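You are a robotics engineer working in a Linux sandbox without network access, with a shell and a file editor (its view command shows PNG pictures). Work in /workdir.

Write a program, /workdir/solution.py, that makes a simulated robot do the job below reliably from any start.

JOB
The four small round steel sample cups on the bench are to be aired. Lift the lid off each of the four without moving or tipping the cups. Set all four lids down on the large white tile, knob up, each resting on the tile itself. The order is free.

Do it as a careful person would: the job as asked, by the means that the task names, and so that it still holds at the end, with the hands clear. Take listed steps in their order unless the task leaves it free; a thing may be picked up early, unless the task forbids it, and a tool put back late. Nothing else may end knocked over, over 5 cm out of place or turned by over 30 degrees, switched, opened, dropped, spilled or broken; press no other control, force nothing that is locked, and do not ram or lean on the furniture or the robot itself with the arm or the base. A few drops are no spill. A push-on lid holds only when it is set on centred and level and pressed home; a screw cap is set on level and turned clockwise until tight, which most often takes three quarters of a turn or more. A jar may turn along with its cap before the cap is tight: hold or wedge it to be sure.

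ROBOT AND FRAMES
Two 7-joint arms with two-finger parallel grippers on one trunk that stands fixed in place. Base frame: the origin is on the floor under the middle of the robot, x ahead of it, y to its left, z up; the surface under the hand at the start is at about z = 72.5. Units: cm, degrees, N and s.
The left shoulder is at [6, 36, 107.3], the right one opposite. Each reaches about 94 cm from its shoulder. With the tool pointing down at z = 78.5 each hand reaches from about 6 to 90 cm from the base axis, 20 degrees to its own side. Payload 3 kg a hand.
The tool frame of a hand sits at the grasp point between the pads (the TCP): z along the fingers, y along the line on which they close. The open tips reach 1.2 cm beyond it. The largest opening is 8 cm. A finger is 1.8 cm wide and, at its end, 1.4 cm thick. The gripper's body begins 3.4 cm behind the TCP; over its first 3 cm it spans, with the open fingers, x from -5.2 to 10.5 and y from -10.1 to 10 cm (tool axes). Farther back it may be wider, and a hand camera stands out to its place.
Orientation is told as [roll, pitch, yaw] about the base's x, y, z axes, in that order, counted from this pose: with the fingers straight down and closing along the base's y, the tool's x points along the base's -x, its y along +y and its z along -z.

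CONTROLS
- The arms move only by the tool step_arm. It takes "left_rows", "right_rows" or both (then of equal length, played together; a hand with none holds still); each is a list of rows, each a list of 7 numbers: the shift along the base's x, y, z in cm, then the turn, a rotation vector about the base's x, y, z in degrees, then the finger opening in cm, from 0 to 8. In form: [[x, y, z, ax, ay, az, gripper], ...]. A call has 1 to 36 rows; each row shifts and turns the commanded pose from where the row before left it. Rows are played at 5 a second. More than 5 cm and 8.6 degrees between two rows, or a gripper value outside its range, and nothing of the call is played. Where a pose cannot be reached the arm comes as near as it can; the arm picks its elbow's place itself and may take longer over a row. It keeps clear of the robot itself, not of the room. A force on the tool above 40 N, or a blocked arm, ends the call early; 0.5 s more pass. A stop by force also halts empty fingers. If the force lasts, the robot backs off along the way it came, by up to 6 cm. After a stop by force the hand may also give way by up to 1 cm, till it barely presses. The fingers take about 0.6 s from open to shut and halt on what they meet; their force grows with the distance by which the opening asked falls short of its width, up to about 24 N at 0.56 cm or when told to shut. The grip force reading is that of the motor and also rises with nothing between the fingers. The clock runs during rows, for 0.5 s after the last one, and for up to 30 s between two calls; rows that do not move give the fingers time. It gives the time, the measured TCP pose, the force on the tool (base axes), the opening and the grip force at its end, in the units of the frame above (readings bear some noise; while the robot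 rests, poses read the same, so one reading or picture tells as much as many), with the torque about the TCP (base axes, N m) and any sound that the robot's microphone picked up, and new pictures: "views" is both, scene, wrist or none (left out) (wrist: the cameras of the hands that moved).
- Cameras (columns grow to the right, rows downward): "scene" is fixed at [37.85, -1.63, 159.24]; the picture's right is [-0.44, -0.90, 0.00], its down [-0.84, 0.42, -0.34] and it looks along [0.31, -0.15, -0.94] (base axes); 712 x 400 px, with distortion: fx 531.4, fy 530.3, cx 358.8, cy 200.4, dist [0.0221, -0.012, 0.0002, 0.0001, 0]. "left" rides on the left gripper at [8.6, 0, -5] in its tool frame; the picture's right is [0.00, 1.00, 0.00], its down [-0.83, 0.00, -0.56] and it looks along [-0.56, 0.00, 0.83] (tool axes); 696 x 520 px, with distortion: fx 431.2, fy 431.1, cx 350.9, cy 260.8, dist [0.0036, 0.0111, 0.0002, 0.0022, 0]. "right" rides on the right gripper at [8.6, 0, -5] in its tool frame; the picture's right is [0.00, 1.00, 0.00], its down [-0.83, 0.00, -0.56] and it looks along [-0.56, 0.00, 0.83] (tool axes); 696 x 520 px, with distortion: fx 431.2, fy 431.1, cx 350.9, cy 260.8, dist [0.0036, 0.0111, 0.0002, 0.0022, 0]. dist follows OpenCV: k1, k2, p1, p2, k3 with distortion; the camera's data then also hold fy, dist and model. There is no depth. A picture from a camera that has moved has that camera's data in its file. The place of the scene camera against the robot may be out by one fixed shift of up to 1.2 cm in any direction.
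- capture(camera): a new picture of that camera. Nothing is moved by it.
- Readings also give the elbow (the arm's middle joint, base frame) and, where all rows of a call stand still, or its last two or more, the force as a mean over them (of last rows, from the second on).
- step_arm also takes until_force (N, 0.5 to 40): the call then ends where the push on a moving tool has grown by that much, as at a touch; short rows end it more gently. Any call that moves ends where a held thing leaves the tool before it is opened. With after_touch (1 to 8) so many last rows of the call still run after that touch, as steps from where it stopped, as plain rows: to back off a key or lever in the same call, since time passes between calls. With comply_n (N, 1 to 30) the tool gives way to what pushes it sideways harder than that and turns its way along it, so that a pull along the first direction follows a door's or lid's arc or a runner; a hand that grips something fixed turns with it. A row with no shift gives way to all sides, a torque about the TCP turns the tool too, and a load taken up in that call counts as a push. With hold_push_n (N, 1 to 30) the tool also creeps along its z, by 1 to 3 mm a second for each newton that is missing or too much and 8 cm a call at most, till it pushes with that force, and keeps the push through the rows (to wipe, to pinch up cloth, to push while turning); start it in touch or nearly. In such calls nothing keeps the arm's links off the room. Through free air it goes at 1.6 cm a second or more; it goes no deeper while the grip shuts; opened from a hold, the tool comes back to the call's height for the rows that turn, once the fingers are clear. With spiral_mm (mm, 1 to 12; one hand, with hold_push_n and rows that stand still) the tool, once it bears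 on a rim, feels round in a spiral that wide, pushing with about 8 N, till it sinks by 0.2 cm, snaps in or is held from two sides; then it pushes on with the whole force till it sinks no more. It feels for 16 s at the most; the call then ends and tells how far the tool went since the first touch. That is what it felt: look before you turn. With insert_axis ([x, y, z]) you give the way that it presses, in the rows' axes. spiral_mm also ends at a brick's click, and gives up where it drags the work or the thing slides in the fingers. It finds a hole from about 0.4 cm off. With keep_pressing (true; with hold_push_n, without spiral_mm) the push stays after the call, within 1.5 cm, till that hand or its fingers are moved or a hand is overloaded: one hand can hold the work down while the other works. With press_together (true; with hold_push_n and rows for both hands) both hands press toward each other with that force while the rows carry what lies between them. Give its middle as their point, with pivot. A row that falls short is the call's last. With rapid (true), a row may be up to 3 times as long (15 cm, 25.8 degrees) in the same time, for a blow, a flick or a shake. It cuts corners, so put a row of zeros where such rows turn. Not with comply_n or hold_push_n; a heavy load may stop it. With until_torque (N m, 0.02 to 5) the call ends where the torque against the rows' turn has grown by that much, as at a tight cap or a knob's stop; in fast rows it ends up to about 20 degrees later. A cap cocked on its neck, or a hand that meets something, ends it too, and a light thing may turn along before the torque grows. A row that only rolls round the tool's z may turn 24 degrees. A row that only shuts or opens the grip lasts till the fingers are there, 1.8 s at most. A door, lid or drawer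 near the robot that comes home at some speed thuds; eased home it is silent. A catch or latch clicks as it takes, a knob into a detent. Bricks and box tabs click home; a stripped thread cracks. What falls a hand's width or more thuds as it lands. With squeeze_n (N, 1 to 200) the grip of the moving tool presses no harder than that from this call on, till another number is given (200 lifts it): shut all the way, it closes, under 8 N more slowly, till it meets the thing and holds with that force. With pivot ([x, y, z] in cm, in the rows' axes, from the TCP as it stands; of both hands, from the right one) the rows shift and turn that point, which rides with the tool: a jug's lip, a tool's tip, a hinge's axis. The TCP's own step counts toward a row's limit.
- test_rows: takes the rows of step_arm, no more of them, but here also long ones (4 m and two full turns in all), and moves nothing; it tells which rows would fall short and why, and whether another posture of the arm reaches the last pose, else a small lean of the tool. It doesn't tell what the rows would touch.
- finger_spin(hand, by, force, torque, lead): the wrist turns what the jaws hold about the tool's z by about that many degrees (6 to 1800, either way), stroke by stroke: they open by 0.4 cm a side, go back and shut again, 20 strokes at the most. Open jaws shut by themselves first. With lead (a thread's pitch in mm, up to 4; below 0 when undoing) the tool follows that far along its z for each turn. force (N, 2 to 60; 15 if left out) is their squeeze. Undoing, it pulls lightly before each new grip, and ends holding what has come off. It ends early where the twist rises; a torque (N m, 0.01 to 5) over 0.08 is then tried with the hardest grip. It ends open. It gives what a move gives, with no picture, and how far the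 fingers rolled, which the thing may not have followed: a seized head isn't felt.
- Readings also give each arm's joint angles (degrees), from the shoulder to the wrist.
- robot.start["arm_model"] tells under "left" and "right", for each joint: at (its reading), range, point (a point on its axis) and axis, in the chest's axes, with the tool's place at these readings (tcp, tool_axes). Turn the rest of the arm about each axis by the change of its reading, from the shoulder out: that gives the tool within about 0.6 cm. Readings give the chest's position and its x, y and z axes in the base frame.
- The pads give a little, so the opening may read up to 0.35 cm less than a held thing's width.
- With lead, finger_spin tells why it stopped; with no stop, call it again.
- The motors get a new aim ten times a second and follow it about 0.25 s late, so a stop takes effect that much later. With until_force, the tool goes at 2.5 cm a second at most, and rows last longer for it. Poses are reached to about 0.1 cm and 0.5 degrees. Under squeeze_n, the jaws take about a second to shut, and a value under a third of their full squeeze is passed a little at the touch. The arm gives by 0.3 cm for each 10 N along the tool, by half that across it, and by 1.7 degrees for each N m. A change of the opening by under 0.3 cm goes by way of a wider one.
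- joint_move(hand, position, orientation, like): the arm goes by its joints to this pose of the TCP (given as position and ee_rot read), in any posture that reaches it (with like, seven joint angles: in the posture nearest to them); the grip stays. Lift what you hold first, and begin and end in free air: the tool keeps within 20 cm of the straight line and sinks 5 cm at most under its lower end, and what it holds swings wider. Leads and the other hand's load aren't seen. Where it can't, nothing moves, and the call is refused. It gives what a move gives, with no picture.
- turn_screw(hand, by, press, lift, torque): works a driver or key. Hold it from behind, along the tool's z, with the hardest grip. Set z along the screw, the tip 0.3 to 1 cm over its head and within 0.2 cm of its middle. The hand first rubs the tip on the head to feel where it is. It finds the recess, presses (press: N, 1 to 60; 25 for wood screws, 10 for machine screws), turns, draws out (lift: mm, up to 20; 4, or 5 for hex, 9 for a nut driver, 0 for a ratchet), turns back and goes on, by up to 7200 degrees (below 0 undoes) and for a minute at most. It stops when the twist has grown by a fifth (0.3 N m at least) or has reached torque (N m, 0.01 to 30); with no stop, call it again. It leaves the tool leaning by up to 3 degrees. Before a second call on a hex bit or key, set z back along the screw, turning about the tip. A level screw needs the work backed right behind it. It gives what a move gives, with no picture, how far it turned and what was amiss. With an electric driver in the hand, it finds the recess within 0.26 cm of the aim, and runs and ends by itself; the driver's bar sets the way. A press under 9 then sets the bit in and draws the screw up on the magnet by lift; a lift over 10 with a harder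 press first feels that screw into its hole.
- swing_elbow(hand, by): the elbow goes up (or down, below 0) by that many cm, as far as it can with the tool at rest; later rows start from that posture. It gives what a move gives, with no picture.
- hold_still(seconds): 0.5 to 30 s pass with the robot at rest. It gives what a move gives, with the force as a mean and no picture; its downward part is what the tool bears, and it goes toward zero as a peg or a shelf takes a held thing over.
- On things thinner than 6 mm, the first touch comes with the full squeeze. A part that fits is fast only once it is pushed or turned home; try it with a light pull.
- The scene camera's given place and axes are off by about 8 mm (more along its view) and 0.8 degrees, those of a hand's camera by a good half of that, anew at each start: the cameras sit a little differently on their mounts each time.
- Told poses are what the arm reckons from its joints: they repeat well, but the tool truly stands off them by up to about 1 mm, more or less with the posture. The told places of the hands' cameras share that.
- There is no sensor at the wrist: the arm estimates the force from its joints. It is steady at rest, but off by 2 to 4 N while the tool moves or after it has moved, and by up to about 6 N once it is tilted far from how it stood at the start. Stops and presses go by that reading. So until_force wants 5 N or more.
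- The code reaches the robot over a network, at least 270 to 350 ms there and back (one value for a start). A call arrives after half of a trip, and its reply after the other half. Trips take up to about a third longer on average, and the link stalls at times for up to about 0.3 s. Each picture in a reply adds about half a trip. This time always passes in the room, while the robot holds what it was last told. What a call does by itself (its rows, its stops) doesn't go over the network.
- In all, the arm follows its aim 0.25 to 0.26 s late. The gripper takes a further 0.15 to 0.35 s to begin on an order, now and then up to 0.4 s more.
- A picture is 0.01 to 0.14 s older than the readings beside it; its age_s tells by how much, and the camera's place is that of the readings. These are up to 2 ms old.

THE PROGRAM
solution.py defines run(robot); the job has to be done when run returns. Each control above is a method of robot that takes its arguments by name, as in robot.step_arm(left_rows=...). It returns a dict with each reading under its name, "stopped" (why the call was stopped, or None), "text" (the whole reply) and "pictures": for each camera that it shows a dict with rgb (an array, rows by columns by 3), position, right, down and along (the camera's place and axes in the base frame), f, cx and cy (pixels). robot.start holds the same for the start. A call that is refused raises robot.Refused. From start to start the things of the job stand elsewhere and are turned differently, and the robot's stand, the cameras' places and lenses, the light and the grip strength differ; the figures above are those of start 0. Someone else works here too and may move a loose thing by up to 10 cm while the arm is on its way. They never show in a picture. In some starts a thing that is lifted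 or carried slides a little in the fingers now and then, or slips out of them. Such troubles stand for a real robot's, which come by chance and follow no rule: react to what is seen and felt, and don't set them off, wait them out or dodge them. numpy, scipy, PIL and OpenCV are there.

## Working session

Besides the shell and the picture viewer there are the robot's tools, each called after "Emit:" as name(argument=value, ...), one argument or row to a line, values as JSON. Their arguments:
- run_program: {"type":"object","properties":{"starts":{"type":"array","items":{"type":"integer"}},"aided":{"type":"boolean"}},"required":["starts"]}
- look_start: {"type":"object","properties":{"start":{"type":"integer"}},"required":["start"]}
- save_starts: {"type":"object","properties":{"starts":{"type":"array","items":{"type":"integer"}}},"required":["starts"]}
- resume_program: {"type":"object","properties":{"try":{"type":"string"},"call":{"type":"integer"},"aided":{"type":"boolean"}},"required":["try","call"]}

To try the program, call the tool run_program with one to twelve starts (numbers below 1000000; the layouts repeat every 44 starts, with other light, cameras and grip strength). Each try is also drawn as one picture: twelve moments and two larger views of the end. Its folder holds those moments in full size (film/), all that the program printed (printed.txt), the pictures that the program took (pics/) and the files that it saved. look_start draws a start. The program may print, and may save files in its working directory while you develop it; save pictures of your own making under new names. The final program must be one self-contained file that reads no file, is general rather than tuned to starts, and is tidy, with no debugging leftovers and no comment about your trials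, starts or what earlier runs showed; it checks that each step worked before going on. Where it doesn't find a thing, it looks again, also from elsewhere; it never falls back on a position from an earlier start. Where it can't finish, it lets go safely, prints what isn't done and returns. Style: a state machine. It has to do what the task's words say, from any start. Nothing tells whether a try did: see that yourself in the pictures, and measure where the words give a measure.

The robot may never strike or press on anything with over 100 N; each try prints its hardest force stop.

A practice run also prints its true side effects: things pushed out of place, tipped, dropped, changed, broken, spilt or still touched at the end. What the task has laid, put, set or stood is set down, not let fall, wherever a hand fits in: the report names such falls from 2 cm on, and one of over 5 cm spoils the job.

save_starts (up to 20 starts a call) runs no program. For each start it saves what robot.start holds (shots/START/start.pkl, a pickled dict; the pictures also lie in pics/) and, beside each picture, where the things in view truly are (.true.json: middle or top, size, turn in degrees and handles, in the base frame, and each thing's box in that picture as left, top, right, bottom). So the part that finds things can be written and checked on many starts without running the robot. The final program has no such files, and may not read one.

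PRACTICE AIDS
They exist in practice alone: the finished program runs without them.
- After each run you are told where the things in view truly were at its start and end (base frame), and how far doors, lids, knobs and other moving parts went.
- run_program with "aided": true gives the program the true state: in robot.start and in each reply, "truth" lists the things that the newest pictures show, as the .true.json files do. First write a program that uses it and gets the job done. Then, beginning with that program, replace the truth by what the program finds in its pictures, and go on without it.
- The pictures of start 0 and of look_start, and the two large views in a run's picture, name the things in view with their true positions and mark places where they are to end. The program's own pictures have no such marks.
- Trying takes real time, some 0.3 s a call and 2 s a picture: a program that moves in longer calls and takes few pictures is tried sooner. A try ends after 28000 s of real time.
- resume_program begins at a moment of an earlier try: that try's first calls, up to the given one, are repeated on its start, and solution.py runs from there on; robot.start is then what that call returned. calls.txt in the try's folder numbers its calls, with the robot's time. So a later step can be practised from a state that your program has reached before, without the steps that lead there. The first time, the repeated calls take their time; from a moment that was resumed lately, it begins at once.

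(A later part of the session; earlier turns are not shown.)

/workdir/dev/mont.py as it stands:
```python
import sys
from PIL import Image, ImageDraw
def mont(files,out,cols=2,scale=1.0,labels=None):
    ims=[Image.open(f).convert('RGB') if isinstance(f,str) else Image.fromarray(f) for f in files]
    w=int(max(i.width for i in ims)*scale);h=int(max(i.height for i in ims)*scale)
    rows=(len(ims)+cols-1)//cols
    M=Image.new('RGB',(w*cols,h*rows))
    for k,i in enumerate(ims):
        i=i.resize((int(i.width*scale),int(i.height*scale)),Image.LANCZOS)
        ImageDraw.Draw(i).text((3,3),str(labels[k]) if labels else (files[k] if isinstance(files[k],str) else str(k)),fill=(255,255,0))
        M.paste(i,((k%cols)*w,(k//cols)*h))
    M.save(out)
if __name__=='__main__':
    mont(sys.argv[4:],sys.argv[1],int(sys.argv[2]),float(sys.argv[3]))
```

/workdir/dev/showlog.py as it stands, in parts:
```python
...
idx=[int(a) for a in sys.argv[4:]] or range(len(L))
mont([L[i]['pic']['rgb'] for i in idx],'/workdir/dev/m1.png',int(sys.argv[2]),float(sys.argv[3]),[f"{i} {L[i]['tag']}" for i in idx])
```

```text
truly, at the start (base frame, cm): domed cup lid middle [80.8, 17.8, 77.6], turned -90.0 degrees; large white tile middle [68.5, -6.3, 72.8], turned -88.0 degrees; domed cup lid middle [80.9, 10.8, 77.6], turned -67.0 degrees; domed cup lid middle [81.4, -2.9, 77.6], turned -21.0 degrees; flat cup lid middle [81.5, -16.3, 77.6], turned 25.0 degrees; steel sample cup middle [81.5, -16.3, 74.6], turned 25.0 degrees; bath mains switch middle [84.9, -6.4, 81.3], turned to 0.0 degrees (shut 0.0, open 90.0); amber rubber tube middle [64.1, 75.7, 72.9]; black vial cap middle [71.0, 56.7, 77.0], turned -50.0 degrees; black vial cap middle [72.1, 60.9, 77.0], turned -90.0 degrees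; glass sample vial middle [71.0, 56.7, 75.0], turned -50.0 degrees; glass sample vial middle [72.1, 60.9, 75.0], turned -90.0 degrees; napkin pack middle [76.9, -57.7, 77.6], turned -80.0 degrees
truly, at the end (base frame, cm): domed cup lid middle [65.8, 2.0, 74.3], turned -90.0 degrees; large white tile middle [68.5, -6.3, 72.8], turned -88.0 degrees; domed cup lid middle [71.0, -3.3, 74.3], turned -66.0 degrees; domed cup lid middle [66.2, -9.1, 74.3], turned -21.0 degrees; flat cup lid middle [71.3, -14.4, 74.3], turned 25.0 degrees
truly, parts that move: bath mains switch turns from 0 (shut) to 90 (open) degrees: 0 at the start, 0 to 0 on the way, 0 at the end; bath temperature dial turns from 0 (shut) to 260 (open) degrees: 0 at the start, 0 to 0 on the way, 0 at the end; pipette plunger slides from 0 (shut) to 12 (open) mm: -0 at the start, -0 to -0 on the way, -0 at the end
p li', (71.0, -3.3, 74.3), -66.0, 0)]
go left [70.63 -3.42 79.08] err [-0.05  0.03  0.01] -> [70.58, -3.39, 79.09] [0.2, -19.9, 0.7] [0.3, -1.6, -2.9] 2.98 0.0 None
go left [66.63 -3.5  85.08] err [-0.06 -0.01 -0.01] -> [66.57, -3.51, 85.07] [0.2, -19.9, 0.7] [0.7, -2.5, -2.2] 2.98 0.0 None
go left [76.8  17.72 87.45] err [ 0.02 -0.01 -0.01] -> [76.82, 17.71, 87.44] [0.0, -19.8, 1.1] [0.1, -0.2, -1.0] 2.98 0.0 None
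go left [80.3  17.79 81.95] err [-0.02  0.07  0.03] -> [80.28, 17.86, 81.98] [0.1, -19.8, 1.1] [-1.7, -1.1, -2.7] 2.98 0.1 None
go left [80.53 17.79 80.  ] err [-0.01 -0.01  0.06] -> [80.52, 17.78, 80.06] [0.0, -19.8, 1.2] [0.1, -1.2, -0.4] 2.98 0.0 None
go left [80.53 17.79 79.2 ] err [-0.03  0.02  0.07] -> [80.5, 17.81, 79.27] [0.0, -19.8, 1.2] [-0.7, -2.4, -2.4] 2.98 0.0 None
grip [80.49, 17.82, 79.25] 1.06 43.9 [-0.7, -2.6, -2.6]
   TRUTH grip 109.7 [('domed cup li', (80.8, 17.9, 77.6), -90.0, 0)]
go left [80.53 17.79 80.5 ] err [ 0.01 -0.04 -0.  ] -> [80.54, 17.75, 80.5] [0.0, -19.7, 1.2] [-0.2, -0.3, -2.5] 1.06 44.6 None
   TRUTH  111.2 [('domed cup li', (80.8, 17.8, 78.8), -90.0, 0)]
go left [73.03 17.64 80.5 ] err [ 0.03  0.05 -0.01] -> [73.06, 17.69, 80.49] [0.1, -19.8, 1.1] [-1.4, -1.4, -3.2] 1.06 43.6 None
   TRUTH  112.8 [('domed cup li', (73.3, 17.8, 78.8), -90.0, 0)]
go left [65.43  2.   80.55] err [0.12 0.04 0.05] -> [65.55, 2.04, 80.6] [0.1, -19.8, 1.2] [-0.9, -1.0, -3.4] 1.06 44.6 None
   TRUTH  115.4 [('domed cup li', (65.8, 2.1, 78.9), -90.0, 0)]
go left [65.43  2.   77.25] err [ 0.08 -0.04  0.05] -> [65.51, 1.96, 77.3] [0.1, -19.8, 1.1] [-0.5, -1.6, -1.8] 1.06 43.8 None
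   TRUTH  117.6 [('domed cup li', (65.8, 2.0, 75.6), -90.0, 0)]
go left [65.43  2.   76.05] err [ 0.08 -0.02  0.1 ] -> [65.51, 1.98, 76.15] [0.1, -19.8, 1.2] [-0.4, -1.4, -2.9] 1.06 44.0 None
   TRUTH  119.0 [('domed cup li', (65.8, 2.0, 74.5), -90.0, 0)]
grip [65.5, 1.98, 76.15] 2.95 0.1 [-0.5, -1.4, -2.5]
   TRUTH grip 120.5 [('domed cup li', (65.8, 2.0, 74.3), -90.0, 0)]
go left [65.43  2.   79.05] err [0.06 0.01 0.11] -> [65.49, 2.01, 79.16] [0.1, -19.8, 1.1] [-2.2, -1.9, -2.5] 2.95 0.1 None
go left [61.44  1.92 85.05] err [0.07 0.02 0.06] -> [61.51, 1.94, 85.11] [0.0, -19.9, 1.2] [0.2, 0.2, -2.1] 2.95 0.0 None
go left [ 66.83  -2.14 103.  ] err [ 0.02 -0.04  0.1 ] -> [66.85, -2.18, 103.1] [0.0, 0.1, 0.9] [-1.9, 0.4, -1.6] 7.99 0.0 None
go left [ 30  52 104] err [ 0.   -0.1   0.12] -> [30.0, 51.9, 104.12] [-0.1, 0.0, -0.1] [-1.7, -1.6, -1.8] 7.99 0.0 None

start 17: the program ran to its end; ended at 135 s after 83 calls; force stops 0; side effects: none; picture: runs/006_start17/film.png
truly, at the start (base frame, cm): domed cup lid middle [75.8, 22.8, 77.6], turned -90.0 degrees; large white tile middle [58.8, -6.8, 72.8], turned 87.0 degrees; domed cup lid middle [75.9, 15.8, 77.6], turned -67.0 degrees; domed cup lid middle [76.4, 2.1, 77.6], turned -21.0 degrees; flat cup lid middle [76.5, -11.3, 77.6], turned 25.0 degrees; steel sample cup middle [75.8, 22.8, 74.6], turned -90.0 degrees; amber rubber tube middle [69.8, 37.1, 72.9]; bath temperature dial middle [79.5, 11.5, 81.3], turned to 0.0 degrees (shut 0.0, open 260.0); steel sample cup middle [75.9, 15.8, 74.6], turned -67.0 degrees; pipette plunger middle [77.8, 31.5, 73.8], slid to -0.0 (shut 0.0, open 1.2); narrow steel ring middle [89.8, 18.2, 95.0], turned -89.0 degrees; wide steel ring middle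 [89.8, 18.2, 95.0], turned -89.0 degrees; knobbed hole cap middle [89.8, 18.2, 95.6], turned -89.0 degrees; bath mains switch middle [79.9, -1.4, 81.3], turned to 0.0 degrees (shut 0.0, open 90.0); steel sample cup middle [76.5, -11.3, 74.6], turned 25.0 degrees; knobbed hole cap middle [90.2, -4.5, 95.6], turned -89.0 degrees
truly, at the end (base frame, cm): domed cup lid middle [56.8, 1.8, 74.3], turned -90.0 degrees; large white tile middle [58.8, -6.8, 72.8], turned 87.0 degrees; domed cup lid middle [61.5, -4.2, 74.3], turned -66.0 degrees; domed cup lid middle [56.3, -9.5, 74.3], turned -20.0 degrees; flat cup lid middle [60.9, -15.4, 74.3], turned 24.0 degrees
truly, parts that move: bath temperature dial turns from 0 (shut) to 260 (open) degrees: 0 at the start, 0 to 0 on the way, 0 at the end; pipette plunger slides from 0 (shut) to 12 (open) mm: -0 at the start, -0 to -0 on the way, -0 at the end; bath mains switch turns from 0 (shut) to 90 (open) degrees: 0 at the start, 0 to 0 on the way, 0 at the end; vial box lid turns from 0 (shut) to 160 (open) degrees: -0 at the start, -0 to -0 on the way, -0 at the end; hot plate dial turns from 0 (shut) to 270 (open) degrees: 0 at the start, 0 to 0 on the way, 0 at the end
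2]
   TRUTH grip 97.4 [('domed cup li', (61.5, -4.2, 74.3), -66.0, 0)]
go left [61.17 -4.14 79.07] err [ 0.04  0.07 -0.04] -> [61.21, -4.07, 79.03] [0.0, -20.0, 1.1] [1.7, -2.1, -3.1] 3.0 0.0 None
go left [57.17 -4.22 85.07] err [-0.07 -0.01 -0.06] -> [57.1, -4.23, 85.01] [-0.1, -20.1, 1.1] [1.2, -1.8, -0.8] 3.0 0.1 None
go left [71.8  22.72 87.45] err [ 0.05 -0.03 -0.03] -> [71.85, 22.69, 87.42] [-0.1, -19.9, 1.0] [0.2, -2.6, -1.3] 3.0 0.0 None
go left [75.3  22.79 81.95] err [0.01 0.01 0.01] -> [75.31, 22.8, 81.96] [0.0, -20.0, 1.1] [0.8, -0.5, 0.2] 3.0 0.0 None
go left [75.53 22.79 80.  ] err [-0.02  0.03  0.1 ] -> [75.51, 22.82, 80.1] [0.0, -20.0, 1.1] [1.9, -1.2, 0.4] 3.0 0.0 None
go left [75.53 22.79 79.2 ] err [0.01 0.03 0.06] -> [75.54, 22.82, 79.26] [0.0, -20.0, 1.1] [2.1, -1.4, 0.7] 3.0 0.1 None
grip [75.54, 22.81, 79.28] 1.07 33.8 [1.5, -2.1, 1.0]
   TRUTH grip 112.5 [('domed cup li', (75.8, 22.8, 77.6), -90.0, 1)]
go left [75.53 22.79 80.5 ] err [ 0.01  0.02 -0.04] -> [75.54, 22.81, 80.46] [0.0, -20.0, 1.1] [1.4, -2.0, -2.8] 1.07 33.4 None
   TRUTH  114.0 [('domed cup li', (75.8, 22.9, 78.8), -90.0, 1)]
go left [68.03 22.64 80.5 ] err [-0.01 -0.    0.03] -> [68.02, 22.64, 80.53] [0.0, -20.0, 1.1] [2.0, -1.6, -0.5] 1.07 34.2 None
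   TRUTH  115.7 [('domed cup li', (68.3, 22.7, 78.8), -90.0, 1)]
go left [56.47  1.71 80.58] err [0.05 0.05 0.04] -> [56.52, 1.76, 80.62] [0.0, -20.0, 1.1] [2.5, -0.9, -1.4] 1.07 33.9 None
   TRUTH  119.0 [('domed cup li', (56.8, 1.8, 78.9), -90.0, 1)]
go left [56.47  1.71 77.28] err [0.05 0.04 0.11] -> [56.52, 1.75, 77.39] [0.0, -20.0, 1.1] [2.5, -1.7, 1.0] 1.07 33.8 None
   TRUTH  121.2 [('domed cup li', (56.8, 1.8, 75.7), -90.0, 0)]
go left [56.47  1.71 76.08] err [0.04 0.04 0.  ] -> [56.51, 1.75, 76.08] [0.0, -20.0, 1.1] [2.0, -1.4, 0.2] 1.07 33.6 None
   TRUTH  122.7 [('domed cup li', (56.8, 1.8, 74.4), -90.0, 0)]
grip [56.52, 1.75, 76.11] 2.98 0.0 [1.8, -1.6, -0.3]
   TRUTH grip 124.1 [('domed cup li', (56.8, 1.8, 74.3), -90.0, 0)]
go left [56.47  1.71 79.08] err [0.04 0.09 0.09] -> [56.51, 1.8, 79.17] [0.0, -20.0, 1.1] [1.7, -1.2, -3.1] 2.98 0.0 None
go left [52.47  1.63 85.08] err [0.09 0.1  0.04] -> [52.56, 1.73, 85.12] [-0.1, -20.1, 1.1] [2.8, -1.7, -0.9] 2.98 0.0 None
go left [ 59.48   0.11 103.  ] err [0.02 0.07 0.13] -> [59.5, 0.18, 103.13] [0.2, 0.0, 1.0] [0.8, -0.6, -0.5] 7.95 0.0 None
go left [ 30  52 104] err [-0.08  0.08  0.05] -> [29.92, 52.08, 104.05] [0.0, -0.2, 0.0] [1.5, -3.6, -0.8] 7.95 0.1 None

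start 22: the program ran to its end; ended at 117 s after 79 calls; force stops 0; side effects: none; picture: runs/006_start22/film.png
truly, at the start (base frame, cm): domed cup lid middle [55.8, 12.8, 77.6], turned -90.0 degrees; large white tile middle [37.2, -14.6, 72.8], turned 105.0 degrees; domed cup lid middle [55.9, 5.8, 77.6], turned -67.0 degrees; domed cup lid middle [56.4, -7.9, 77.6], turned -21.0 degrees; flat cup lid middle [56.5, -21.3, 77.6], turned 25.0 degrees; knobbed hole cap middle [69.8, 8.2, 95.6], turned -89.0 degrees; wide steel ring middle [69.8, 8.2, 95.0], turned -89.0 degrees; narrow steel ring middle [69.8, 8.2, 95.0], turned -89.0 degrees; wide steel ring middle [81.5, 8.4, 95.0], turned -89.0 degrees; steel sample cup middle [56.5, -21.3, 74.6], turned 25.0 degrees; white carrier bag middle [76.8, 33.8, 81.4]; knobbed hole cap middle [70.0, -3.2, 95.6], turned -89.0 degrees; wide steel ring middle [70.0, -3.2, 95.0], turned -89.0 degrees; narrow steel ring middle [70.0, -3.2, 95.0], turned -89.0 degrees; pipette middle [69.6, 23.8, 73.3], turned 15.0 degrees; pipette plunger middle [57.8, 21.5, 73.8], slid to -0.0 (shut 0.0, open 1.2)
truly, at the end (base frame, cm): domed cup lid middle [32.6, -7.2, 74.3], turned -90.0 degrees; large white tile middle [37.2, -14.6, 72.8], turned 105.0 degrees; domed cup lid middle [38.9, -11.4, 74.3], turned -67.0 degrees; domed cup lid middle [35.5, -18.0, 74.3], turned -21.0 degrees; flat cup lid middle [41.8, -22.1, 74.3], turned 25.0 degrees; black vial cap middle [46.0, 51.7, 77.0], turned -50.0 degrees; black vial cap middle [47.1, 55.9, 77.0], turned -90.0 degrees; glass sample vial middle [46.0, 51.7, 75.0], turned -50.0 degrees; napkin pack middle [51.9, -62.7, 77.6], turned -81.0 degrees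; amber rubber tube middle [39.1, 70.7, 72.9]; hot plate dial middle [62.2, -57.7, 78.8], turned to 0.0 degrees (shut 0.0, open 270.0); bagged buffer salt bottle middle [60.3, 37.2, 75.8], turned -88.0 degrees; amber rubber tube middle [49.8, 27.1, 72.9]
truly, parts that move: pipette plunger slides from 0 (shut) to 12 (open) mm: -0 at the start, -0 to -0 on the way, -0 at the end; bath mains switch turns from 0 (shut) to 90 (open) degrees: 0 at the start, 0 to 0 on the way, 0 at the end; hot plate dial turns from 0 (shut) to 270 (open) degrees: 0 at the start, 0 to 0 on the way, 0 at the end; vial box lid turns from 0 (shut) to 160 (open) degrees: -0 at the start, -0 to -0 on the way, -0 at the end; bath temperature dial turns from 0 (shut) to 260 (open) degrees: 0 at the start, 0 to 0 on the way, 0 at the end
 [-0.2, 0.3, -1.8]
   TRUTH grip 81.5 [('domed cup li', (38.9, -11.4, 74.3), -67.0, 0)]
go right [ 38.62 -11.25  79.09] err [ 0.05 -0.11  0.01] -> [38.67, -11.36, 79.1] [0.0, -20.0, 1.2] [-0.3, 0.3, -1.6] 3.02 0.1 None
go right [ 34.62 -11.34  85.09] err [ 0.14 -0.11  0.07] -> [34.76, -11.45, 85.16] [0.2, -20.0, 1.1] [1.1, 0.3, -0.8] 3.02 0.2 None
go right [51.8  12.72 87.45] err [ 0.05 -0.07 -0.04] -> [51.85, 12.65, 87.41] [0.0, -19.8, 1.1] [-1.1, -0.4, -0.5] 3.02 0.2 None
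go right [55.3  12.79 81.95] err [0.06 0.   0.02] -> [55.36, 12.79, 81.97] [0.1, -19.9, 1.1] [0.4, -0.3, 0.4] 3.02 0.0 None
go right [55.53 12.79 80.  ] err [ 0.09 -0.07 -0.01] -> [55.62, 12.72, 79.99] [0.1, -19.9, 1.1] [0.5, 1.1, -1.1] 3.02 0.1 None
go right [55.53 12.79 79.2 ] err [ 0.09 -0.02  0.03] -> [55.62, 12.77, 79.23] [0.1, -19.9, 1.1] [0.0, 0.5, -1.1] 3.02 0.0 None
grip [55.62, 12.75, 79.28] 1.06 36.0 [-0.9, 0.5, 0.0]
go right [55.53 12.79 80.5 ] err [ 0.14 -0.05 -0.04] -> [55.67, 12.74, 80.46] [0.1, -19.9, 1.0] [-0.1, 0.0, -1.2] 1.06 35.7 None
   TRUTH  97.0 [('domed cup li', (55.9, 12.8, 78.8), -90.0, 0)]
go right [48.03 12.64 80.5 ] err [ 0.1  -0.13  0.04] -> [48.13, 12.51, 80.54] [0.1, -20.0, 1.1] [0.4, 1.1, -1.0] 1.06 35.9 None
   TRUTH  98.6 [('domed cup li', (48.4, 12.5, 78.8), -90.0, 0)]
go right [32.34 -7.14 80.58] err [ 0.13 -0.02  0.09] -> [32.47, -7.16, 80.67] [0.0, -19.8, 1.1] [0.2, 0.9, -1.5] 1.06 35.3 None
   TRUTH  102.0 [('domed cup li', (32.7, -7.2, 79.0), -90.0, 0)]
go right [32.34 -7.14 77.28] err [ 0.08 -0.02  0.05] -> [32.42, -7.16, 77.33] [0.0, -19.8, 1.1] [-0.2, 0.0, -0.5] 1.06 36.4 None
   TRUTH  104.1 [('domed cup li', (32.6, -7.1, 75.6), -90.0, 0)]
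go right [32.34 -7.14 76.08] err [ 0.06 -0.04  0.09] -> [32.4, -7.18, 76.17] [0.0, -19.7, 1.1] [0.2, 0.4, -0.7] 1.06 36.3 None
   TRUTH  105.5 [('domed cup li', (32.6, -7.2, 74.5), -90.0, 0)]
grip [32.39, -7.18, 76.16] 2.96 0.0 [-0.1, 0.0, -0.2]
   TRUTH grip 107.1 [('domed cup li', (32.6, -7.2, 74.3), -90.0, 0)]
go right [32.34 -7.14 79.08] err [ 0.05 -0.06  0.07] -> [32.39, -7.2, 79.15] [0.0, -19.7, 1.1] [-0.7, 1.2, -1.4] 2.96 0.1 None
go right [28.34 -7.22 85.08] err [ 0.11 -0.06  0.03] -> [28.45, -7.28, 85.11] [0.1, -19.8, 1.1] [-0.8, 0.8, -1.0] 2.96 0.1 None
go right [ 38.68  -8.79 103.  ] err [ 0.08 -0.09  0.14] -> [38.76, -8.88, 103.14] [0.3, 0.3, 1.2] [0.2, 0.0, -0.7] 8.0 0.1 None
go right [ 30 -52 104] err [0.17 0.05 0.07] -> [30.17, -51.95, 104.07] [-0.1, 0.2, -0.3] [0.4, 0.0, -1.3] 8.0 0.1 None

start 28: the program ran to its end; ended at 118 s after 79 calls; force stops 0; side effects: none; picture: runs/006_start28/film.png
truly, at the start (base frame, cm): domed cup lid middle [50.8, 17.8, 77.6], turned -90.0 degrees; large white tile middle [35.4, 4.7, 72.8], turned -101.0 degrees; domed cup lid middle [50.9, 10.8, 77.6], turned -67.0 degrees; domed cup lid middle [51.4, -2.9, 77.6], turned -21.0 degrees; flat cup lid middle [51.5, -16.3, 77.6], turned 25.0 degrees; knobbed hole cap middle [64.8, 13.2, 95.6], turned -89.0 degrees; wide steel ring middle [64.8, 13.2, 95.0], turned -89.0 degrees; narrow steel ring middle [64.8, 13.2, 95.0], turned -89.0 degrees; steel sample cup middle [51.5, -16.3, 74.6], turned 25.0 degrees; bath mains switch middle [54.9, -6.4, 81.3], turned to 0.0 degrees (shut 0.0, open 90.0); narrow steel ring middle [65.2, -9.5, 95.0], turned -89.0 degrees; wide steel ring middle [65.2, -9.5, 95.0], turned -89.0 degrees; knobbed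 hole cap middle [65.2, -9.5, 95.6], turned -89.0 degrees; white carrier bag middle [71.8, 38.8, 81.4]; knobbed hole cap middle [76.5, 13.4, 95.6], turned -89.0 degrees; wide steel ring middle [76.5, 13.4, 95.0], turned -89.0 degrees
truly, at the end (base frame, cm): domed cup lid middle [34.7, 13.4, 74.3], turned -95.0 degrees; large white tile middle [35.4, 4.7, 72.8], turned -101.0 degrees; domed cup lid middle [38.5, 6.7, 74.3], turned -67.0 degrees; domed cup lid middle [32.5, 2.3, 74.3], turned -21.0 degrees; flat cup lid middle [36.3, -4.2, 74.3], turned 25.0 degrees; black vial cap middle [41.0, 56.7, 77.0], turned -50.0 degrees; black vial cap middle [42.1, 60.9, 77.0], turned -90.0 degrees; glass sample vial middle [41.0, 56.7, 75.0], turned -50.0 degrees; napkin pack middle [46.9, -57.7, 77.6], turned -80.0 degrees; hot plate dial middle [57.2, -52.7, 78.8], turned to 0.0 degrees (shut 0.0, open 270.0); bagged buffer salt bottle middle [55.3, 42.2, 75.8], turned -88.0 degrees; amber rubber tube middle [34.1, 75.7, 72.9]; amber rubber tube middle [44.8, 32.1, 72.9]; lab beaker middle [40.0, -85.0, 77.2], turned -70.0 degrees
truly, parts that move: bath mains switch turns from 0 (shut) to 90 (open) degrees: 0 at the start, 0 to 0 on the way, 0 at the end; bath temperature dial turns from 0 (shut) to 260 (open) degrees: 0 at the start, 0 to 0 on the way, 0 at the end; hot plate dial turns from 0 (shut) to 270 (open) degrees: 0 at the start, 0 to 0 on the way, 0 at the end; pipette plunger slides from 0 (shut) to 12 (open) mm: -0 at the start, -0 to -0 on the way, -0 at the end
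med cup li', (38.5, 6.7, 74.3), -67.0, 0)]
go right [38.11  6.97 79.15] err [-0.04  0.01  0.03] -> [38.07, 6.98, 79.18] [-0.1, -19.8, 1.3] [0.5, 0.2, -0.9] 3.01 0.0 None
go right [34.12  6.88 85.15] err [ 0.02 -0.01  0.03] -> [34.14, 6.87, 85.18] [0.0, -19.8, 1.2] [1.1, 1.3, 0.0] 3.01 0.0 None
go right [46.8  17.72 87.45] err [-0.01  0.07  0.  ] -> [46.79, 17.79, 87.45] [-0.4, -19.7, 1.3] [1.4, -0.5, -0.1] 3.01 0.1 None
go right [50.3  17.79 81.95] err [ 0.04  0.08 -0.01] -> [50.34, 17.87, 81.94] [-0.2, -19.8, 1.2] [0.6, -0.6, 2.5] 3.01 0.0 None
go right [50.53 17.79 80.  ] err [-0.02  0.04  0.02] -> [50.51, 17.83, 80.02] [-0.2, -19.9, 1.2] [0.4, -0.3, 0.5] 3.01 0.1 None
go right [50.53 17.79 79.2 ] err [ 0.   -0.01 -0.04] -> [50.53, 17.78, 79.16] [-0.2, -19.9, 1.2] [0.0, 0.4, 0.6] 3.01 0.0 None
grip [50.48, 17.85, 79.3] 1.1 23.0 [0.2, 2.1, 3.5]
   TRUTH grip 96.5 [('domed cup li', (50.9, 17.7, 77.6), -90.0, 0)]
go right [50.53 17.79 80.5 ] err [-0.04  0.13 -0.05] -> [50.49, 17.92, 80.45] [-0.2, -19.9, 1.2] [1.2, 0.2, -0.8] 1.1 22.7 None
   TRUTH  98.0 [('domed cup li', (50.9, 17.8, 78.7), -90.0, 0)]
go right [43.03 17.64 80.5 ] err [ 0.07 -0.   -0.03] -> [43.1, 17.64, 80.47] [-0.2, -19.9, 1.2] [1.3, -0.3, 1.5] 1.1 23.0 None
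   TRUTH  99.6 [('domed cup li', (43.5, 17.6, 78.7), -95.0, 0)]
go right [34.28 13.42 80.6 ] err [0.02 0.08 0.04] -> [34.3, 13.5, 80.64] [-0.1, -19.9, 1.2] [2.1, -0.3, -0.3] 1.1 22.7 None
   TRUTH  101.5 [('domed cup li', (34.7, 13.4, 78.9), -94.0, 0)]
go right [34.28 13.42 77.3 ] err [0.02 0.07 0.01] -> [34.3, 13.49, 77.31] [-0.1, -19.8, 1.2] [1.2, 0.4, 0.4] 1.1 22.5 None
   TRUTH  103.6 [('domed cup li', (34.7, 13.4, 75.6), -95.0, 0)]
go right [34.28 13.42 76.1 ] err [0.01 0.11 0.03] -> [34.29, 13.53, 76.13] [-0.2, -19.8, 1.2] [1.3, 0.5, 2.1] 1.1 23.0 None
   TRUTH  105.1 [('domed cup li', (34.7, 13.4, 74.4), -95.0, 0)]
grip [34.29, 13.51, 76.1] 2.99 0.2 [1.2, -0.2, 1.4]
   TRUTH grip 106.7 [('domed cup li', (34.7, 13.4, 74.3), -95.0, 0)]
go right [34.28 13.42 79.1 ] err [ 0.01  0.05 -0.04] -> [34.29, 13.47, 79.06] [-0.1, -19.8, 1.3] [0.9, 0.6, 0.3] 2.99 0.1 None
go right [30.28 13.33 85.1 ] err [ 0.09  0.03 -0.09] -> [30.37, 13.36, 85.01] [-0.1, -19.8, 1.2] [2.1, 0.9, -0.5] 2.99 0.0 None
go right [ 35.28   3.36 103.  ] err [ 0.    0.1  -0.05] -> [35.28, 3.46, 102.95] [0.0, 0.2, 1.3] [3.1, 0.2, 1.0] 7.99 0.0 None
go right [ 30 -52 104] err [-0.04  0.13 -0.04] -> [29.96, -51.87, 103.96] [-0.1, 0.0, 0.0] [2.8, 1.5, -0.1] 7.99 0.0 None

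start 34: the program ran to its end; ended at 122 s after 79 calls; force stops 0; side effects: none; picture: runs/006_start34/film.png
truly, at the start (base frame, cm): domed cup lid middle [51.6, 55.6, 77.6], turned -45.0 degrees; large white tile middle [58.7, 23.2, 72.8], turned 133.0 degrees; domed cup lid middle [56.6, 50.7, 77.6], turned -22.0 degrees; domed cup lid middle [66.7, 41.4, 77.6], turned 24.0 degrees; flat cup lid middle [76.2, 32.0, 77.6], turned 70.0 degrees; steel sample cup middle [51.6, 55.6, 74.6], turned -45.0 degrees; bath temperature dial middle [62.2, 50.2, 81.3], turned to 0.0 degrees (shut 0.0, open 260.0); pipette plunger middle [46.9, 63.2, 73.8], slid to -0.0 (shut 0.0, open 1.2); narrow steel ring middle [64.8, 62.2, 95.0], turned -44.0 degrees; wide steel ring middle [64.8, 62.2, 95.0], turned -44.0 degrees; knobbed hole cap middle [64.8, 62.2, 95.6], turned -44.0 degrees; steel sample cup middle [56.6, 50.7, 74.6], turned -22.0 degrees; amber rubber tube middle [37.3, 61.4, 72.9]; pipette middle [53.6, 73.2, 73.3], turned 60.0 degrees; narrow steel ring middle [73.0, 54.4, 95.0], turned -44.0 degrees; wide steel ring middle [73.0, 54.4, 95.0], turned -44.0 degrees
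truly, at the end (base frame, cm): domed cup lid middle [51.1, 27.7, 74.3], turned -53.0 degrees; large white tile middle [58.7, 23.2, 72.8], turned 133.0 degrees; domed cup lid middle [58.6, 27.1, 74.3], turned -22.0 degrees; domed cup lid middle [58.8, 19.4, 74.3], turned 23.0 degrees; flat cup lid middle [66.2, 18.7, 74.3], turned 70.0 degrees; amber rubber tube middle [37.3, 61.4, 72.9]; pipette plunger middle [46.9, 63.2, 73.8], slid to -0.0 (shut 0.0, open 1.2); steel sample cup middle [51.6, 55.6, 74.6], turned -45.0 degrees; knobbed hole cap middle [64.8, 62.2, 95.6], turned -44.0 degrees; wide steel ring middle [64.8, 62.2, 95.0], turned -44.0 degrees; narrow steel ring middle [64.8, 62.2, 95.0], turned -44.0 degrees; bagged buffer salt bottle middle [37.6, 76.0, 75.8], turned -43.0 degrees; bath temperature dial middle [62.2, 50.2, 81.3], turned to 0.0 degrees (shut 0.0, open 260.0); steel sample cup middle [56.6, 50.7, 74.6], turned -22.0 degrees; pipette middle [53.6, 73.2, 73.3], turned 60.0 degrees; knobbed hole cap middle [73.0, 54.4, 95.6], turned -44.0 degrees
truly, parts that move: bath temperature dial turns from 0 (shut) to 260 (open) degrees: 0 at the start, 0 to 0 on the way, 0 at the end; pipette plunger slides from 0 (shut) to 12 (open) mm: -0 at the start, -0 to -0 on the way, -0 at the end; bath mains switch turns from 0 (shut) to 90 (open) degrees: 0 at the start, 0 to 0 on the way, 0 at the end; hot plate dial turns from 0 (shut) to 270 (open) degrees: 0 at the start, 0 to 0 on the way, 0 at the end
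rip 85.3 [('domed cup li', (58.6, 27.1, 74.3), -22.0, 0)]
go left [58.43 26.76 79.12] err [0.06 0.11 0.12] -> [58.49, 26.87, 79.24] [0.0, -20.0, 46.3] [0.9, -1.0, -1.3] 3.0 0.1 None
go left [55.66 23.87 85.12] err [0.02 0.09 0.1 ] -> [55.68, 23.96, 85.22] [0.0, -20.1, 46.3] [1.9, 0.3, -1.3] 3.0 0.1 None
go left [48.83 52.71 87.45] err [0.06 0.13 0.1 ] -> [48.89, 52.84, 87.55] [-0.1, -20.0, 46.2] [0.9, -0.2, -0.2] 3.0 0.0 None
go left [51.25 55.24 81.95] err [0.07 0.1  0.07] -> [51.32, 55.34, 82.02] [0.0, -20.1, 46.3] [0.5, -0.6, -1.2] 3.0 0.0 None
go left [51.41 55.4  80.  ] err [0.08 0.16 0.1 ] -> [51.49, 55.56, 80.1] [0.0, -20.1, 46.3] [1.5, 0.9, -0.1] 3.0 0.2 None
go left [51.41 55.4  79.2 ] err [0.08 0.15 0.1 ] -> [51.49, 55.55, 79.3] [0.0, -20.1, 46.3] [1.4, 0.8, -0.5] 3.0 0.0 None
grip [51.47, 55.54, 79.34] 1.07 40.1 [2.7, 0.7, 1.0]
   TRUTH grip 100.2 [('domed cup li', (51.6, 55.7, 77.6), -45.0, 0)]
go left [51.41 55.4  80.5 ] err [0.11 0.12 0.14] -> [51.52, 55.52, 80.64] [0.0, -20.1, 46.3] [0.3, 0.3, -1.9] 1.07 40.0 None
   TRUTH  101.6 [('domed cup li', (51.6, 55.7, 78.9), -45.0, 0)]
go left [46.22 49.99 80.5 ] err [0.12 0.17 0.13] -> [46.34, 50.16, 80.63] [0.0, -20.0, 46.2] [1.2, 1.6, -0.5] 1.07 40.0 None
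   TRUTH  103.5 [('domed cup li', (46.4, 50.3, 78.9), -50.0, 0)]
go left [50.95 27.44 80.64] err [-0.02  0.12  0.13] -> [50.93, 27.56, 80.77] [0.0, -20.1, 46.3] [-0.2, 0.2, -1.7] 1.04 40.3 None
   TRUTH  106.8 [('domed cup li', (51.0, 27.7, 79.0), -53.0, 0)]
go left [50.95 27.44 77.34] err [0.01 0.15 0.1 ] -> [50.96, 27.59, 77.44] [0.0, -20.1, 46.3] [-0.5, -0.5, -1.8] 1.04 40.0 None
   TRUTH  109.0 [('domed cup li', (51.1, 27.7, 75.6), -53.0, 0)]
go left [50.95 27.44 76.14] err [0.01 0.14 0.15] -> [50.96, 27.58, 76.29] [0.0, -20.0, 46.3] [-0.2, 0.8, 0.2] 1.04 40.2 None
   TRUTH  110.5 [('domed cup li', (51.1, 27.7, 74.5), -53.0, 0)]
grip [50.96, 27.57, 76.3] 2.96 0.0 [-0.2, 1.0, 0.3]
   TRUTH grip 112.0 [('domed cup li', (51.1, 27.7, 74.3), -53.0, 0)]
go left [50.95 27.44 79.14] err [-0.01  0.19  0.11] -> [50.94, 27.63, 79.25] [0.0, -20.0, 46.2] [-0.5, -0.4, -1.2] 2.96 0.0 None
go left [48.18 24.55 85.14] err [0.05 0.12 0.08] -> [48.23, 24.67, 85.22] [-0.1, -20.0, 46.3] [1.7, 1.2, -0.9] 2.96 0.1 None
go left [ 55.2   28.29 103.  ] err [-0.03  0.12  0.13] -> [55.17, 28.41, 103.13] [-0.1, -0.2, 45.9] [-0.4, 0.6, -1.4] 7.96 0.0 None
go left [ 30  52 104] err [0.08 0.   0.14] -> [30.08, 52.0, 104.14] [-0.1, 0.1, 0.2] [-1.4, 1.0, -1.3] 7.96 0.1 None

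start 40: the program ran to its end; ended at 143 s after 83 calls; force stops 0; side effects: none; picture: runs/006_start40/film.png
truly, at the start (base frame, cm): domed cup lid middle [80.8, 17.8, 77.6], turned -90.0 degrees; large white tile middle [60.6, -26.4, 72.8], turned -88.0 degrees; domed cup lid middle [80.9, 10.8, 77.6], turned -67.0 degrees; domed cup lid middle [81.4, -2.9, 77.6], turned -21.0 degrees; flat cup lid middle [81.5, -16.3, 77.6], turned 25.0 degrees; amber rubber tube middle [64.1, 75.7, 72.9]; black vial cap middle [72.1, 60.9, 77.0], turned -90.0 degrees; black vial cap middle [71.0, 56.7, 77.0], turned -50.0 degrees; glass sample vial middle [72.1, 60.9, 75.0], turned -90.0 degrees; glass sample vial middle [71.0, 56.7, 75.0], turned -50.0 degrees; steel sample cup middle [81.5, -16.3, 74.6], turned 25.0 degrees; bath mains switch middle [84.9, -6.4, 81.3], turned to 0.0 degrees (shut 0.0, open 90.0)
truly, at the end (base frame, cm): domed cup lid middle [57.9, -18.2, 74.3], turned -90.0 degrees; large white tile middle [60.6, -26.4, 72.8], turned -88.0 degrees; domed cup lid middle [63.0, -23.5, 74.3], turned -67.0 degrees; domed cup lid middle [58.2, -29.2, 74.3], turned -21.0 degrees; flat cup lid middle [63.5, -34.8, 74.3], turned 25.0 degrees
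truly, parts that move: bath mains switch turns from 0 (shut) to 90 (open) degrees: 0 at the start, 0 to 0 on the way, 0 at the end; bath temperature dial turns from 0 (shut) to 260 (open) degrees: 0 at the start, 0 to 0 on the way, 0 at the end; hot plate dial turns from 0 (shut) to 270 (open) degrees: 0 at the start, 0 to 0 on the way, 0 at the end; pipette plunger slides from 0 (shut) to 12 (open) mm: -0 at the start, -0 to -0 on the way, -0 at the end
74.3), -67.0, 0)]
go left [ 62.73 -23.52  79.23] err [-0.1  -0.11  0.15] -> [62.63, -23.63, 79.38] [0.2, -20.0, 1.0] [1.3, 1.6, -0.8] 3.0 0.1 None
go left [ 58.73 -23.6   85.23] err [-0.08 -0.06  0.21] -> [58.65, -23.66, 85.44] [0.1, -20.1, 1.0] [0.1, 1.1, -0.5] 3.0 0.0 None
go left [76.8  17.72 87.45] err [-0.09 -0.27  0.12] -> [76.71, 17.45, 87.57] [0.3, -20.0, 1.0] [1.1, 2.3, 0.0] 3.0 0.1 None
go left [80.3  17.79 81.95] err [-0.1  -0.11  0.11] -> [80.2, 17.68, 82.06] [0.2, -20.0, 1.0] [1.8, 0.3, -0.2] 3.0 0.1 None
go left [80.53 17.79 80.  ] err [-0.02 -0.11  0.13] -> [80.51, 17.68, 80.13] [0.2, -20.0, 1.0] [0.7, 2.5, -0.2] 3.0 0.0 None
go left [80.53 17.79 79.2 ] err [-0.04 -0.08  0.1 ] -> [80.49, 17.71, 79.3] [0.2, -20.0, 1.0] [1.8, 2.5, -0.7] 3.0 0.1 None
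grip [80.49, 17.72, 79.27] 1.09 31.2 [2.0, 2.7, -0.8]
   TRUTH grip 118.4 [('domed cup li', (80.8, 17.7, 77.6), -90.0, 0)]
go left [80.53 17.79 80.5 ] err [-0.04 -0.05  0.03] -> [80.49, 17.74, 80.53] [0.2, -20.0, 1.0] [0.9, 2.5, -1.0] 1.09 31.0 None
   TRUTH  119.9 [('domed cup li', (80.8, 17.7, 78.9), -90.0, 0)]
go left [73.03 17.64 80.5 ] err [-0.04 -0.09  0.15] -> [72.99, 17.55, 80.65] [0.2, -20.0, 1.0] [1.4, 3.0, -0.8] 1.09 31.8 None
   TRUTH  121.7 [('domed cup li', (73.3, 17.6, 79.0), -90.0, 0)]
go left [ 57.53 -18.1   80.57] err [ 0.04 -0.21 -0.06] -> [57.57, -18.31, 80.51] [0.3, -20.0, 1.0] [1.1, 2.6, -0.4] 1.09 31.0 None
   TRUTH  126.6 [('domed cup li', (57.9, -18.3, 78.8), -90.0, 0)]
go left [ 57.53 -18.1   77.27] err [ 0.08 -0.19  0.03] -> [57.61, -18.29, 77.3] [0.2, -20.0, 1.0] [0.5, 1.3, -1.0] 1.09 31.2 None
   TRUTH  128.8 [('domed cup li', (57.9, -18.3, 75.6), -90.0, 0)]
go left [ 57.53 -18.1   76.07] err [ 0.1  -0.17  0.1 ] -> [57.63, -18.27, 76.17] [0.2, -20.1, 1.0] [0.8, 2.2, -1.0] 1.09 30.5 None
   TRUTH  130.2 [('domed cup li', (57.9, -18.3, 74.5), -90.0, 0)]
grip [57.61, -18.26, 76.14] 2.97 0.0 [0.7, 2.1, -1.5]
   TRUTH grip 131.7 [('domed cup li', (57.9, -18.2, 74.3), -90.0, 0)]
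go left [ 57.53 -18.1   79.07] err [ 0.12 -0.17  0.03] -> [57.65, -18.27, 79.1] [0.2, -20.0, 1.0] [0.5, 2.9, -1.0] 2.97 0.0 None
go left [ 53.54 -18.18  85.07] err [ 0.08 -0.11  0.  ] -> [53.62, -18.29, 85.07] [0.2, -20.1, 1.0] [1.4, 1.2, -2.6] 2.97 0.0 None
go left [ 62.88 -12.19 103.  ] err [ 0.02 -0.16  0.05] -> [62.9, -12.35, 103.05] [-0.1, 0.0, 1.2] [0.0, 1.2, 0.2] 7.99 0.0 None
go left [ 30  52 104] err [ 0.01 -0.13 -0.05] -> [30.01, 51.87, 103.95] [0.0, 0.0, 0.1] [1.6, 0.8, -1.5] 7.99 0.0 None

start 42: the program ran to its end; ended at 139 s after 83 calls; force stops 0; side effects: none; picture: runs/006_start42/film.png
truly, at the start (base frame, cm): domed cup lid middle [70.8, 17.8, 77.6], turned -90.0 degrees; large white tile middle [53.2, -16.5, 72.8], turned 118.0 degrees; domed cup lid middle [70.9, 10.8, 77.6], turned -67.0 degrees; domed cup lid middle [71.4, -2.9, 77.6], turned -21.0 degrees; flat cup lid middle [71.5, -16.3, 77.6], turned 25.0 degrees; steel sample cup middle [70.8, 17.8, 74.6], turned -90.0 degrees; bath temperature dial middle [74.5, 6.5, 81.3], turned to 0.0 degrees (shut 0.0, open 260.0); pipette plunger middle [72.8, 26.5, 73.8], slid to -0.0 (shut 0.0, open 1.2); steel sample cup middle [71.5, -16.3, 74.6], turned 25.0 degrees; steel sample cup middle [70.9, 10.8, 74.6], turned -67.0 degrees; amber rubber tube middle [64.8, 32.1, 72.9]; bath mains switch middle [74.9, -6.4, 81.3], turned to 0.0 degrees (shut 0.0, open 90.0); pipette middle [84.6, 28.8, 73.3], turned 15.0 degrees; narrow steel ring middle [85.0, 1.8, 95.0], turned -89.0 degrees; wide steel ring middle [85.0, 1.8, 95.0], turned -89.0 degrees; knobbed hole cap middle [85.0, 1.8, 95.6], turned -89.0 degrees
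truly, at the end (base frame, cm): domed cup lid middle [47.1, -10.1, 74.3], turned -90.0 degrees; large white tile middle [53.2, -16.5, 72.8], turned 118.0 degrees; domed cup lid middle [54.1, -12.8, 74.3], turned -67.0 degrees; domed cup lid middle [52.4, -20.0, 74.3], turned -21.0 degrees; flat cup lid middle [59.4, -22.7, 74.3], turned 25.0 degrees; black vial cap middle [61.0, 56.7, 77.0], turned -50.0 degrees; glass sample vial middle [61.0, 56.7, 75.0], turned -50.0 degrees
truly, parts that move: bath temperature dial turns from 0 (shut) to 260 (open) degrees: 0 at the start, 0 to 0 on the way, 0 at the end; pipette plunger slides from 0 (shut) to 12 (open) mm: -0 at the start, -0 to -0 on the way, -0 at the end; bath mains switch turns from 0 (shut) to 90 (open) degrees: 0 at the start, 0 to 0 on the way, 0 at the end; vial box lid turns from 0 (shut) to 160 (open) degrees: -0 at the start, -0 to -0 on the way, -0 at the end; hot plate dial turns from 0 (shut) to 270 (open) degrees: 0 at the start, 0 to 0 on the way, 0 at the end
8] err [-0.09  0.07  0.13] -> [53.73, -12.79, 79.21] [-0.2, -20.1, 1.2] [0.3, -0.7, -1.1] 3.01 0.1 None
go left [ 49.82 -12.94  85.08] err [-0.13  0.12  0.11] -> [49.69, -12.82, 85.19] [-0.2, -20.2, 1.1] [0.1, -0.5, -0.8] 3.01 0.0 None
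go left [66.8  17.72 87.45] err [-0.06  0.    0.09] -> [66.74, 17.72, 87.54] [-0.2, -20.2, 1.2] [0.7, 0.1, -0.3] 3.01 0.0 None
go left [70.3  17.79 81.95] err [-0.02  0.11  0.08] -> [70.28, 17.9, 82.03] [-0.2, -20.1, 1.2] [0.3, -0.7, -0.4] 3.01 0.1 None
go left [70.53 17.79 80.  ] err [-0.05  0.09  0.09] -> [70.48, 17.88, 80.09] [-0.2, -20.1, 1.2] [-0.5, -1.0, -0.5] 3.01 0.0 None
go left [70.53 17.79 79.2 ] err [-0.04  0.07  0.13] -> [70.49, 17.86, 79.33] [-0.2, -20.2, 1.2] [-0.4, -1.5, -0.9] 3.01 0.1 None
grip [70.48, 17.87, 79.31] 1.06 42.3 [-0.6, -1.7, -1.1]
   TRUTH grip 115.2 [('domed cup li', (70.8, 18.0, 77.6), -90.0, 0)]
go left [70.53 17.79 80.5 ] err [-0.06  0.12  0.11] -> [70.47, 17.91, 80.61] [-0.2, -20.1, 1.2] [-0.5, -1.9, -1.7] 1.06 42.8 None
   TRUTH  116.7 [('domed cup li', (70.8, 18.0, 78.9), -90.0, 0)]
go left [63.03 17.64 80.5 ] err [-0.08  0.11  0.09] -> [62.95, 17.75, 80.59] [-0.2, -20.2, 1.2] [-0.4, -0.6, -0.7] 1.06 43.0 None
   TRUTH  118.3 [('domed cup li', (63.3, 17.8, 78.9), -90.0, 0)]
go left [ 46.78 -10.26  80.61] err [-0.05  0.1   0.13] -> [46.73, -10.16, 80.74] [-0.1, -20.1, 1.4] [0.2, -0.6, -0.3] 1.06 42.8 None
   TRUTH  122.6 [('domed cup li', (47.1, -10.1, 79.0), -90.0, 0)]
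go left [ 46.78 -10.26  77.31] err [-0.04  0.06  0.18] -> [46.74, -10.2, 77.49] [-0.2, -20.1, 1.3] [0.0, 0.3, -0.2] 1.06 43.7 None
   TRUTH  125.0 [('domed cup li', (47.1, -10.2, 75.8), -90.0, 0)]
go left [ 46.78 -10.26  76.11] err [-0.04  0.08  0.23] -> [46.74, -10.18, 76.34] [-0.2, -20.1, 1.3] [-0.5, -0.7, -0.6] 1.06 42.9 None
   TRUTH  126.5 [('domed cup li', (47.1, -10.1, 74.6), -90.0, 0)]
grip [46.74, -10.17, 76.35] 2.96 0.1 [-0.5, -0.9, -0.5]
   TRUTH grip 127.9 [('domed cup li', (47.1, -10.1, 74.3), -90.0, 0)]
go left [ 46.78 -10.26  79.11] err [-0.05  0.09  0.17] -> [46.73, -10.17, 79.28] [-0.2, -20.1, 1.3] [-0.2, -0.5, -1.3] 2.96 0.0 None
go left [ 42.78 -10.34  85.11] err [-0.11  0.13  0.17] -> [42.67, -10.21, 85.28] [-0.2, -20.2, 1.3] [0.3, -1.1, -1.0] 2.96 0.0 None
go left [ 54.18  -7.24 103.  ] err [-0.09  0.15  0.17] -> [54.09, -7.09, 103.17] [0.0, 0.3, 1.4] [-0.4, -1.2, 0.0] 7.94 0.1 None
go left [ 30  52 104] err [-0.01  0.05  0.14] -> [29.99, 52.05, 104.14] [0.0, 0.1, 0.4] [-0.6, -0.2, -1.0] 7.94 0.1 None
```

```bash
cd /workdir; for d in runs/006_*; do echo "$d: $(grep TRUTH $d/printed.txt | grep -v 'TRUTH start' | grep -oE "\('large[^]]*" | head -3) $(grep -c SOUND $d/printed.txt) stops $(grep -c '^stopped' $d/printed.txt) $(grep ^grip $d/printed.txt | awk '{print $5}' | tr '\n' ' ')"; done; python - <<'E'
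import glob,re,numpy as np
for d in sorted(glob.glob('runs/006_*')):
    c=re.findall(r"\('steel sample', \(([-\d.]+), ([-\d.]+), ([-\d.]+)\), ([-\d.]+), (\d+)\)",open(d+'/printed.txt').read())
    c=np.array(c,float); first=[];m=0
    for r in c:
        k=[f for f in first if np.hypot(*(f[:2]-r[:2]))<3]
        if k:m=max(m,np.hypot(*(k[0][:2]-r[:2])))
        else:first.append(r)
    t=re.findall(r"cup li[d]?', \([^)]*\), [-\d.]+, (\d+)\)",open(d+'/printed.txt').read())
    print(d,len(first),round(m,2),c[:,4].max(),'lid tilt',max(map(int,t)))
E
```

```text
runs/006_start1:  0 stops 0 1.01 3.02 1.01 3.02 1.01 3.02 1.09 2.96 
runs/006_start11:  0 stops 0 1.04 3.04 1.03 3.03 1.04 3.04 1.09 2.99 
runs/006_start15:  0 stops 1 1.01 3.01 1.01 3.01 1.01 2.98 1.06 2.95 
runs/006_start17:  0 stops 2 1.02 3.0 1.02 3.0 1.02 3.0 1.07 2.98 
runs/006_start22:  0 stops 1 1.01 3.0 1.01 3.0 1.03 3.02 1.06 2.96 
runs/006_start28:  0 stops 1 1.04 3.04 1.04 3.04 1.04 3.01 1.1 2.99 
runs/006_start3:  0 stops 3 1.01 3.0 1.01 3.0 1.01 3.04 1.09 2.96 
runs/006_start34:  0 stops 0 1.0 3.0 1.0 3.0 1.0 3.0 1.07 2.96 
runs/006_start40:  0 stops 0 1.02 3.04 1.02 3.04 0.99 3.0 1.09 2.97 
runs/006_start42:  0 stops 0 1.01 3.01 1.01 3.01 1.01 3.01 1.06 2.96 
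runs/006_start5:  0 stops 0 1.01 3.01 1.01 3.01 1.01 3.01 1.08 2.97 
runs/006_start7:  0 stops 2 1.01 2.98 1.01 3.0 1.01 2.98 1.05 3.04 
runs/006_start1 4 0.1 1.0 lid tilt 1
runs/006_start11 4 0.1 0.0 lid tilt 1
runs/006_start15 4 0 0.0 lid tilt 1
runs/006_start17 4 0 0.0 lid tilt 1
runs/006_start22 4 0 0.0 lid tilt 0
runs/006_start28 4 0.1 0.0 lid tilt 0
runs/006_start3 4 0 0.0 lid tilt 1
runs/006_start34 4 0 1.0 lid tilt 1
runs/006_start40 4 0 0.0 lid tilt 1
runs/006_start42 4 0 0.0 lid tilt 0
runs/006_start5 4 0 0.0 lid tilt 0
runs/006_start7 4 0 0.0 lid tilt 1
```

```bash
cd /workdir; python - <<'E'
import sys,pickle; sys.path.insert(0,'dev')
from mont import mont
from cam import *
L=pickle.load(open('runs/004_start2/log.pkl','rb'))
im=L[3]['pic']['rgb'][370:520,150:520]
S=5
im=cv2.resize(im,None,fx=S,fy=S,interpolation=cv2.INTER_CUBIC); im=(255*(im/255.)**0.7).astype(np.uint8)
for x in range(150,520,10):
    im[::6,(x-150)*S+2]=(255,0,0);cv2.putText(im,str(x),((x-150)*S,10),0,0.4,(0,0,255))
for y in range(370,520,10):
    im[(y-370)*S+2,::6]=(255,0,0);cv2.putText(im,str(y),(0,(y-370)*S),0,0.4,(0,0,255))
cv2.imwrite('dev/m1.png',im[...,::-1]); print(L[3]['read']['right_gripper_width'])
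E
```

```text
3.0
```

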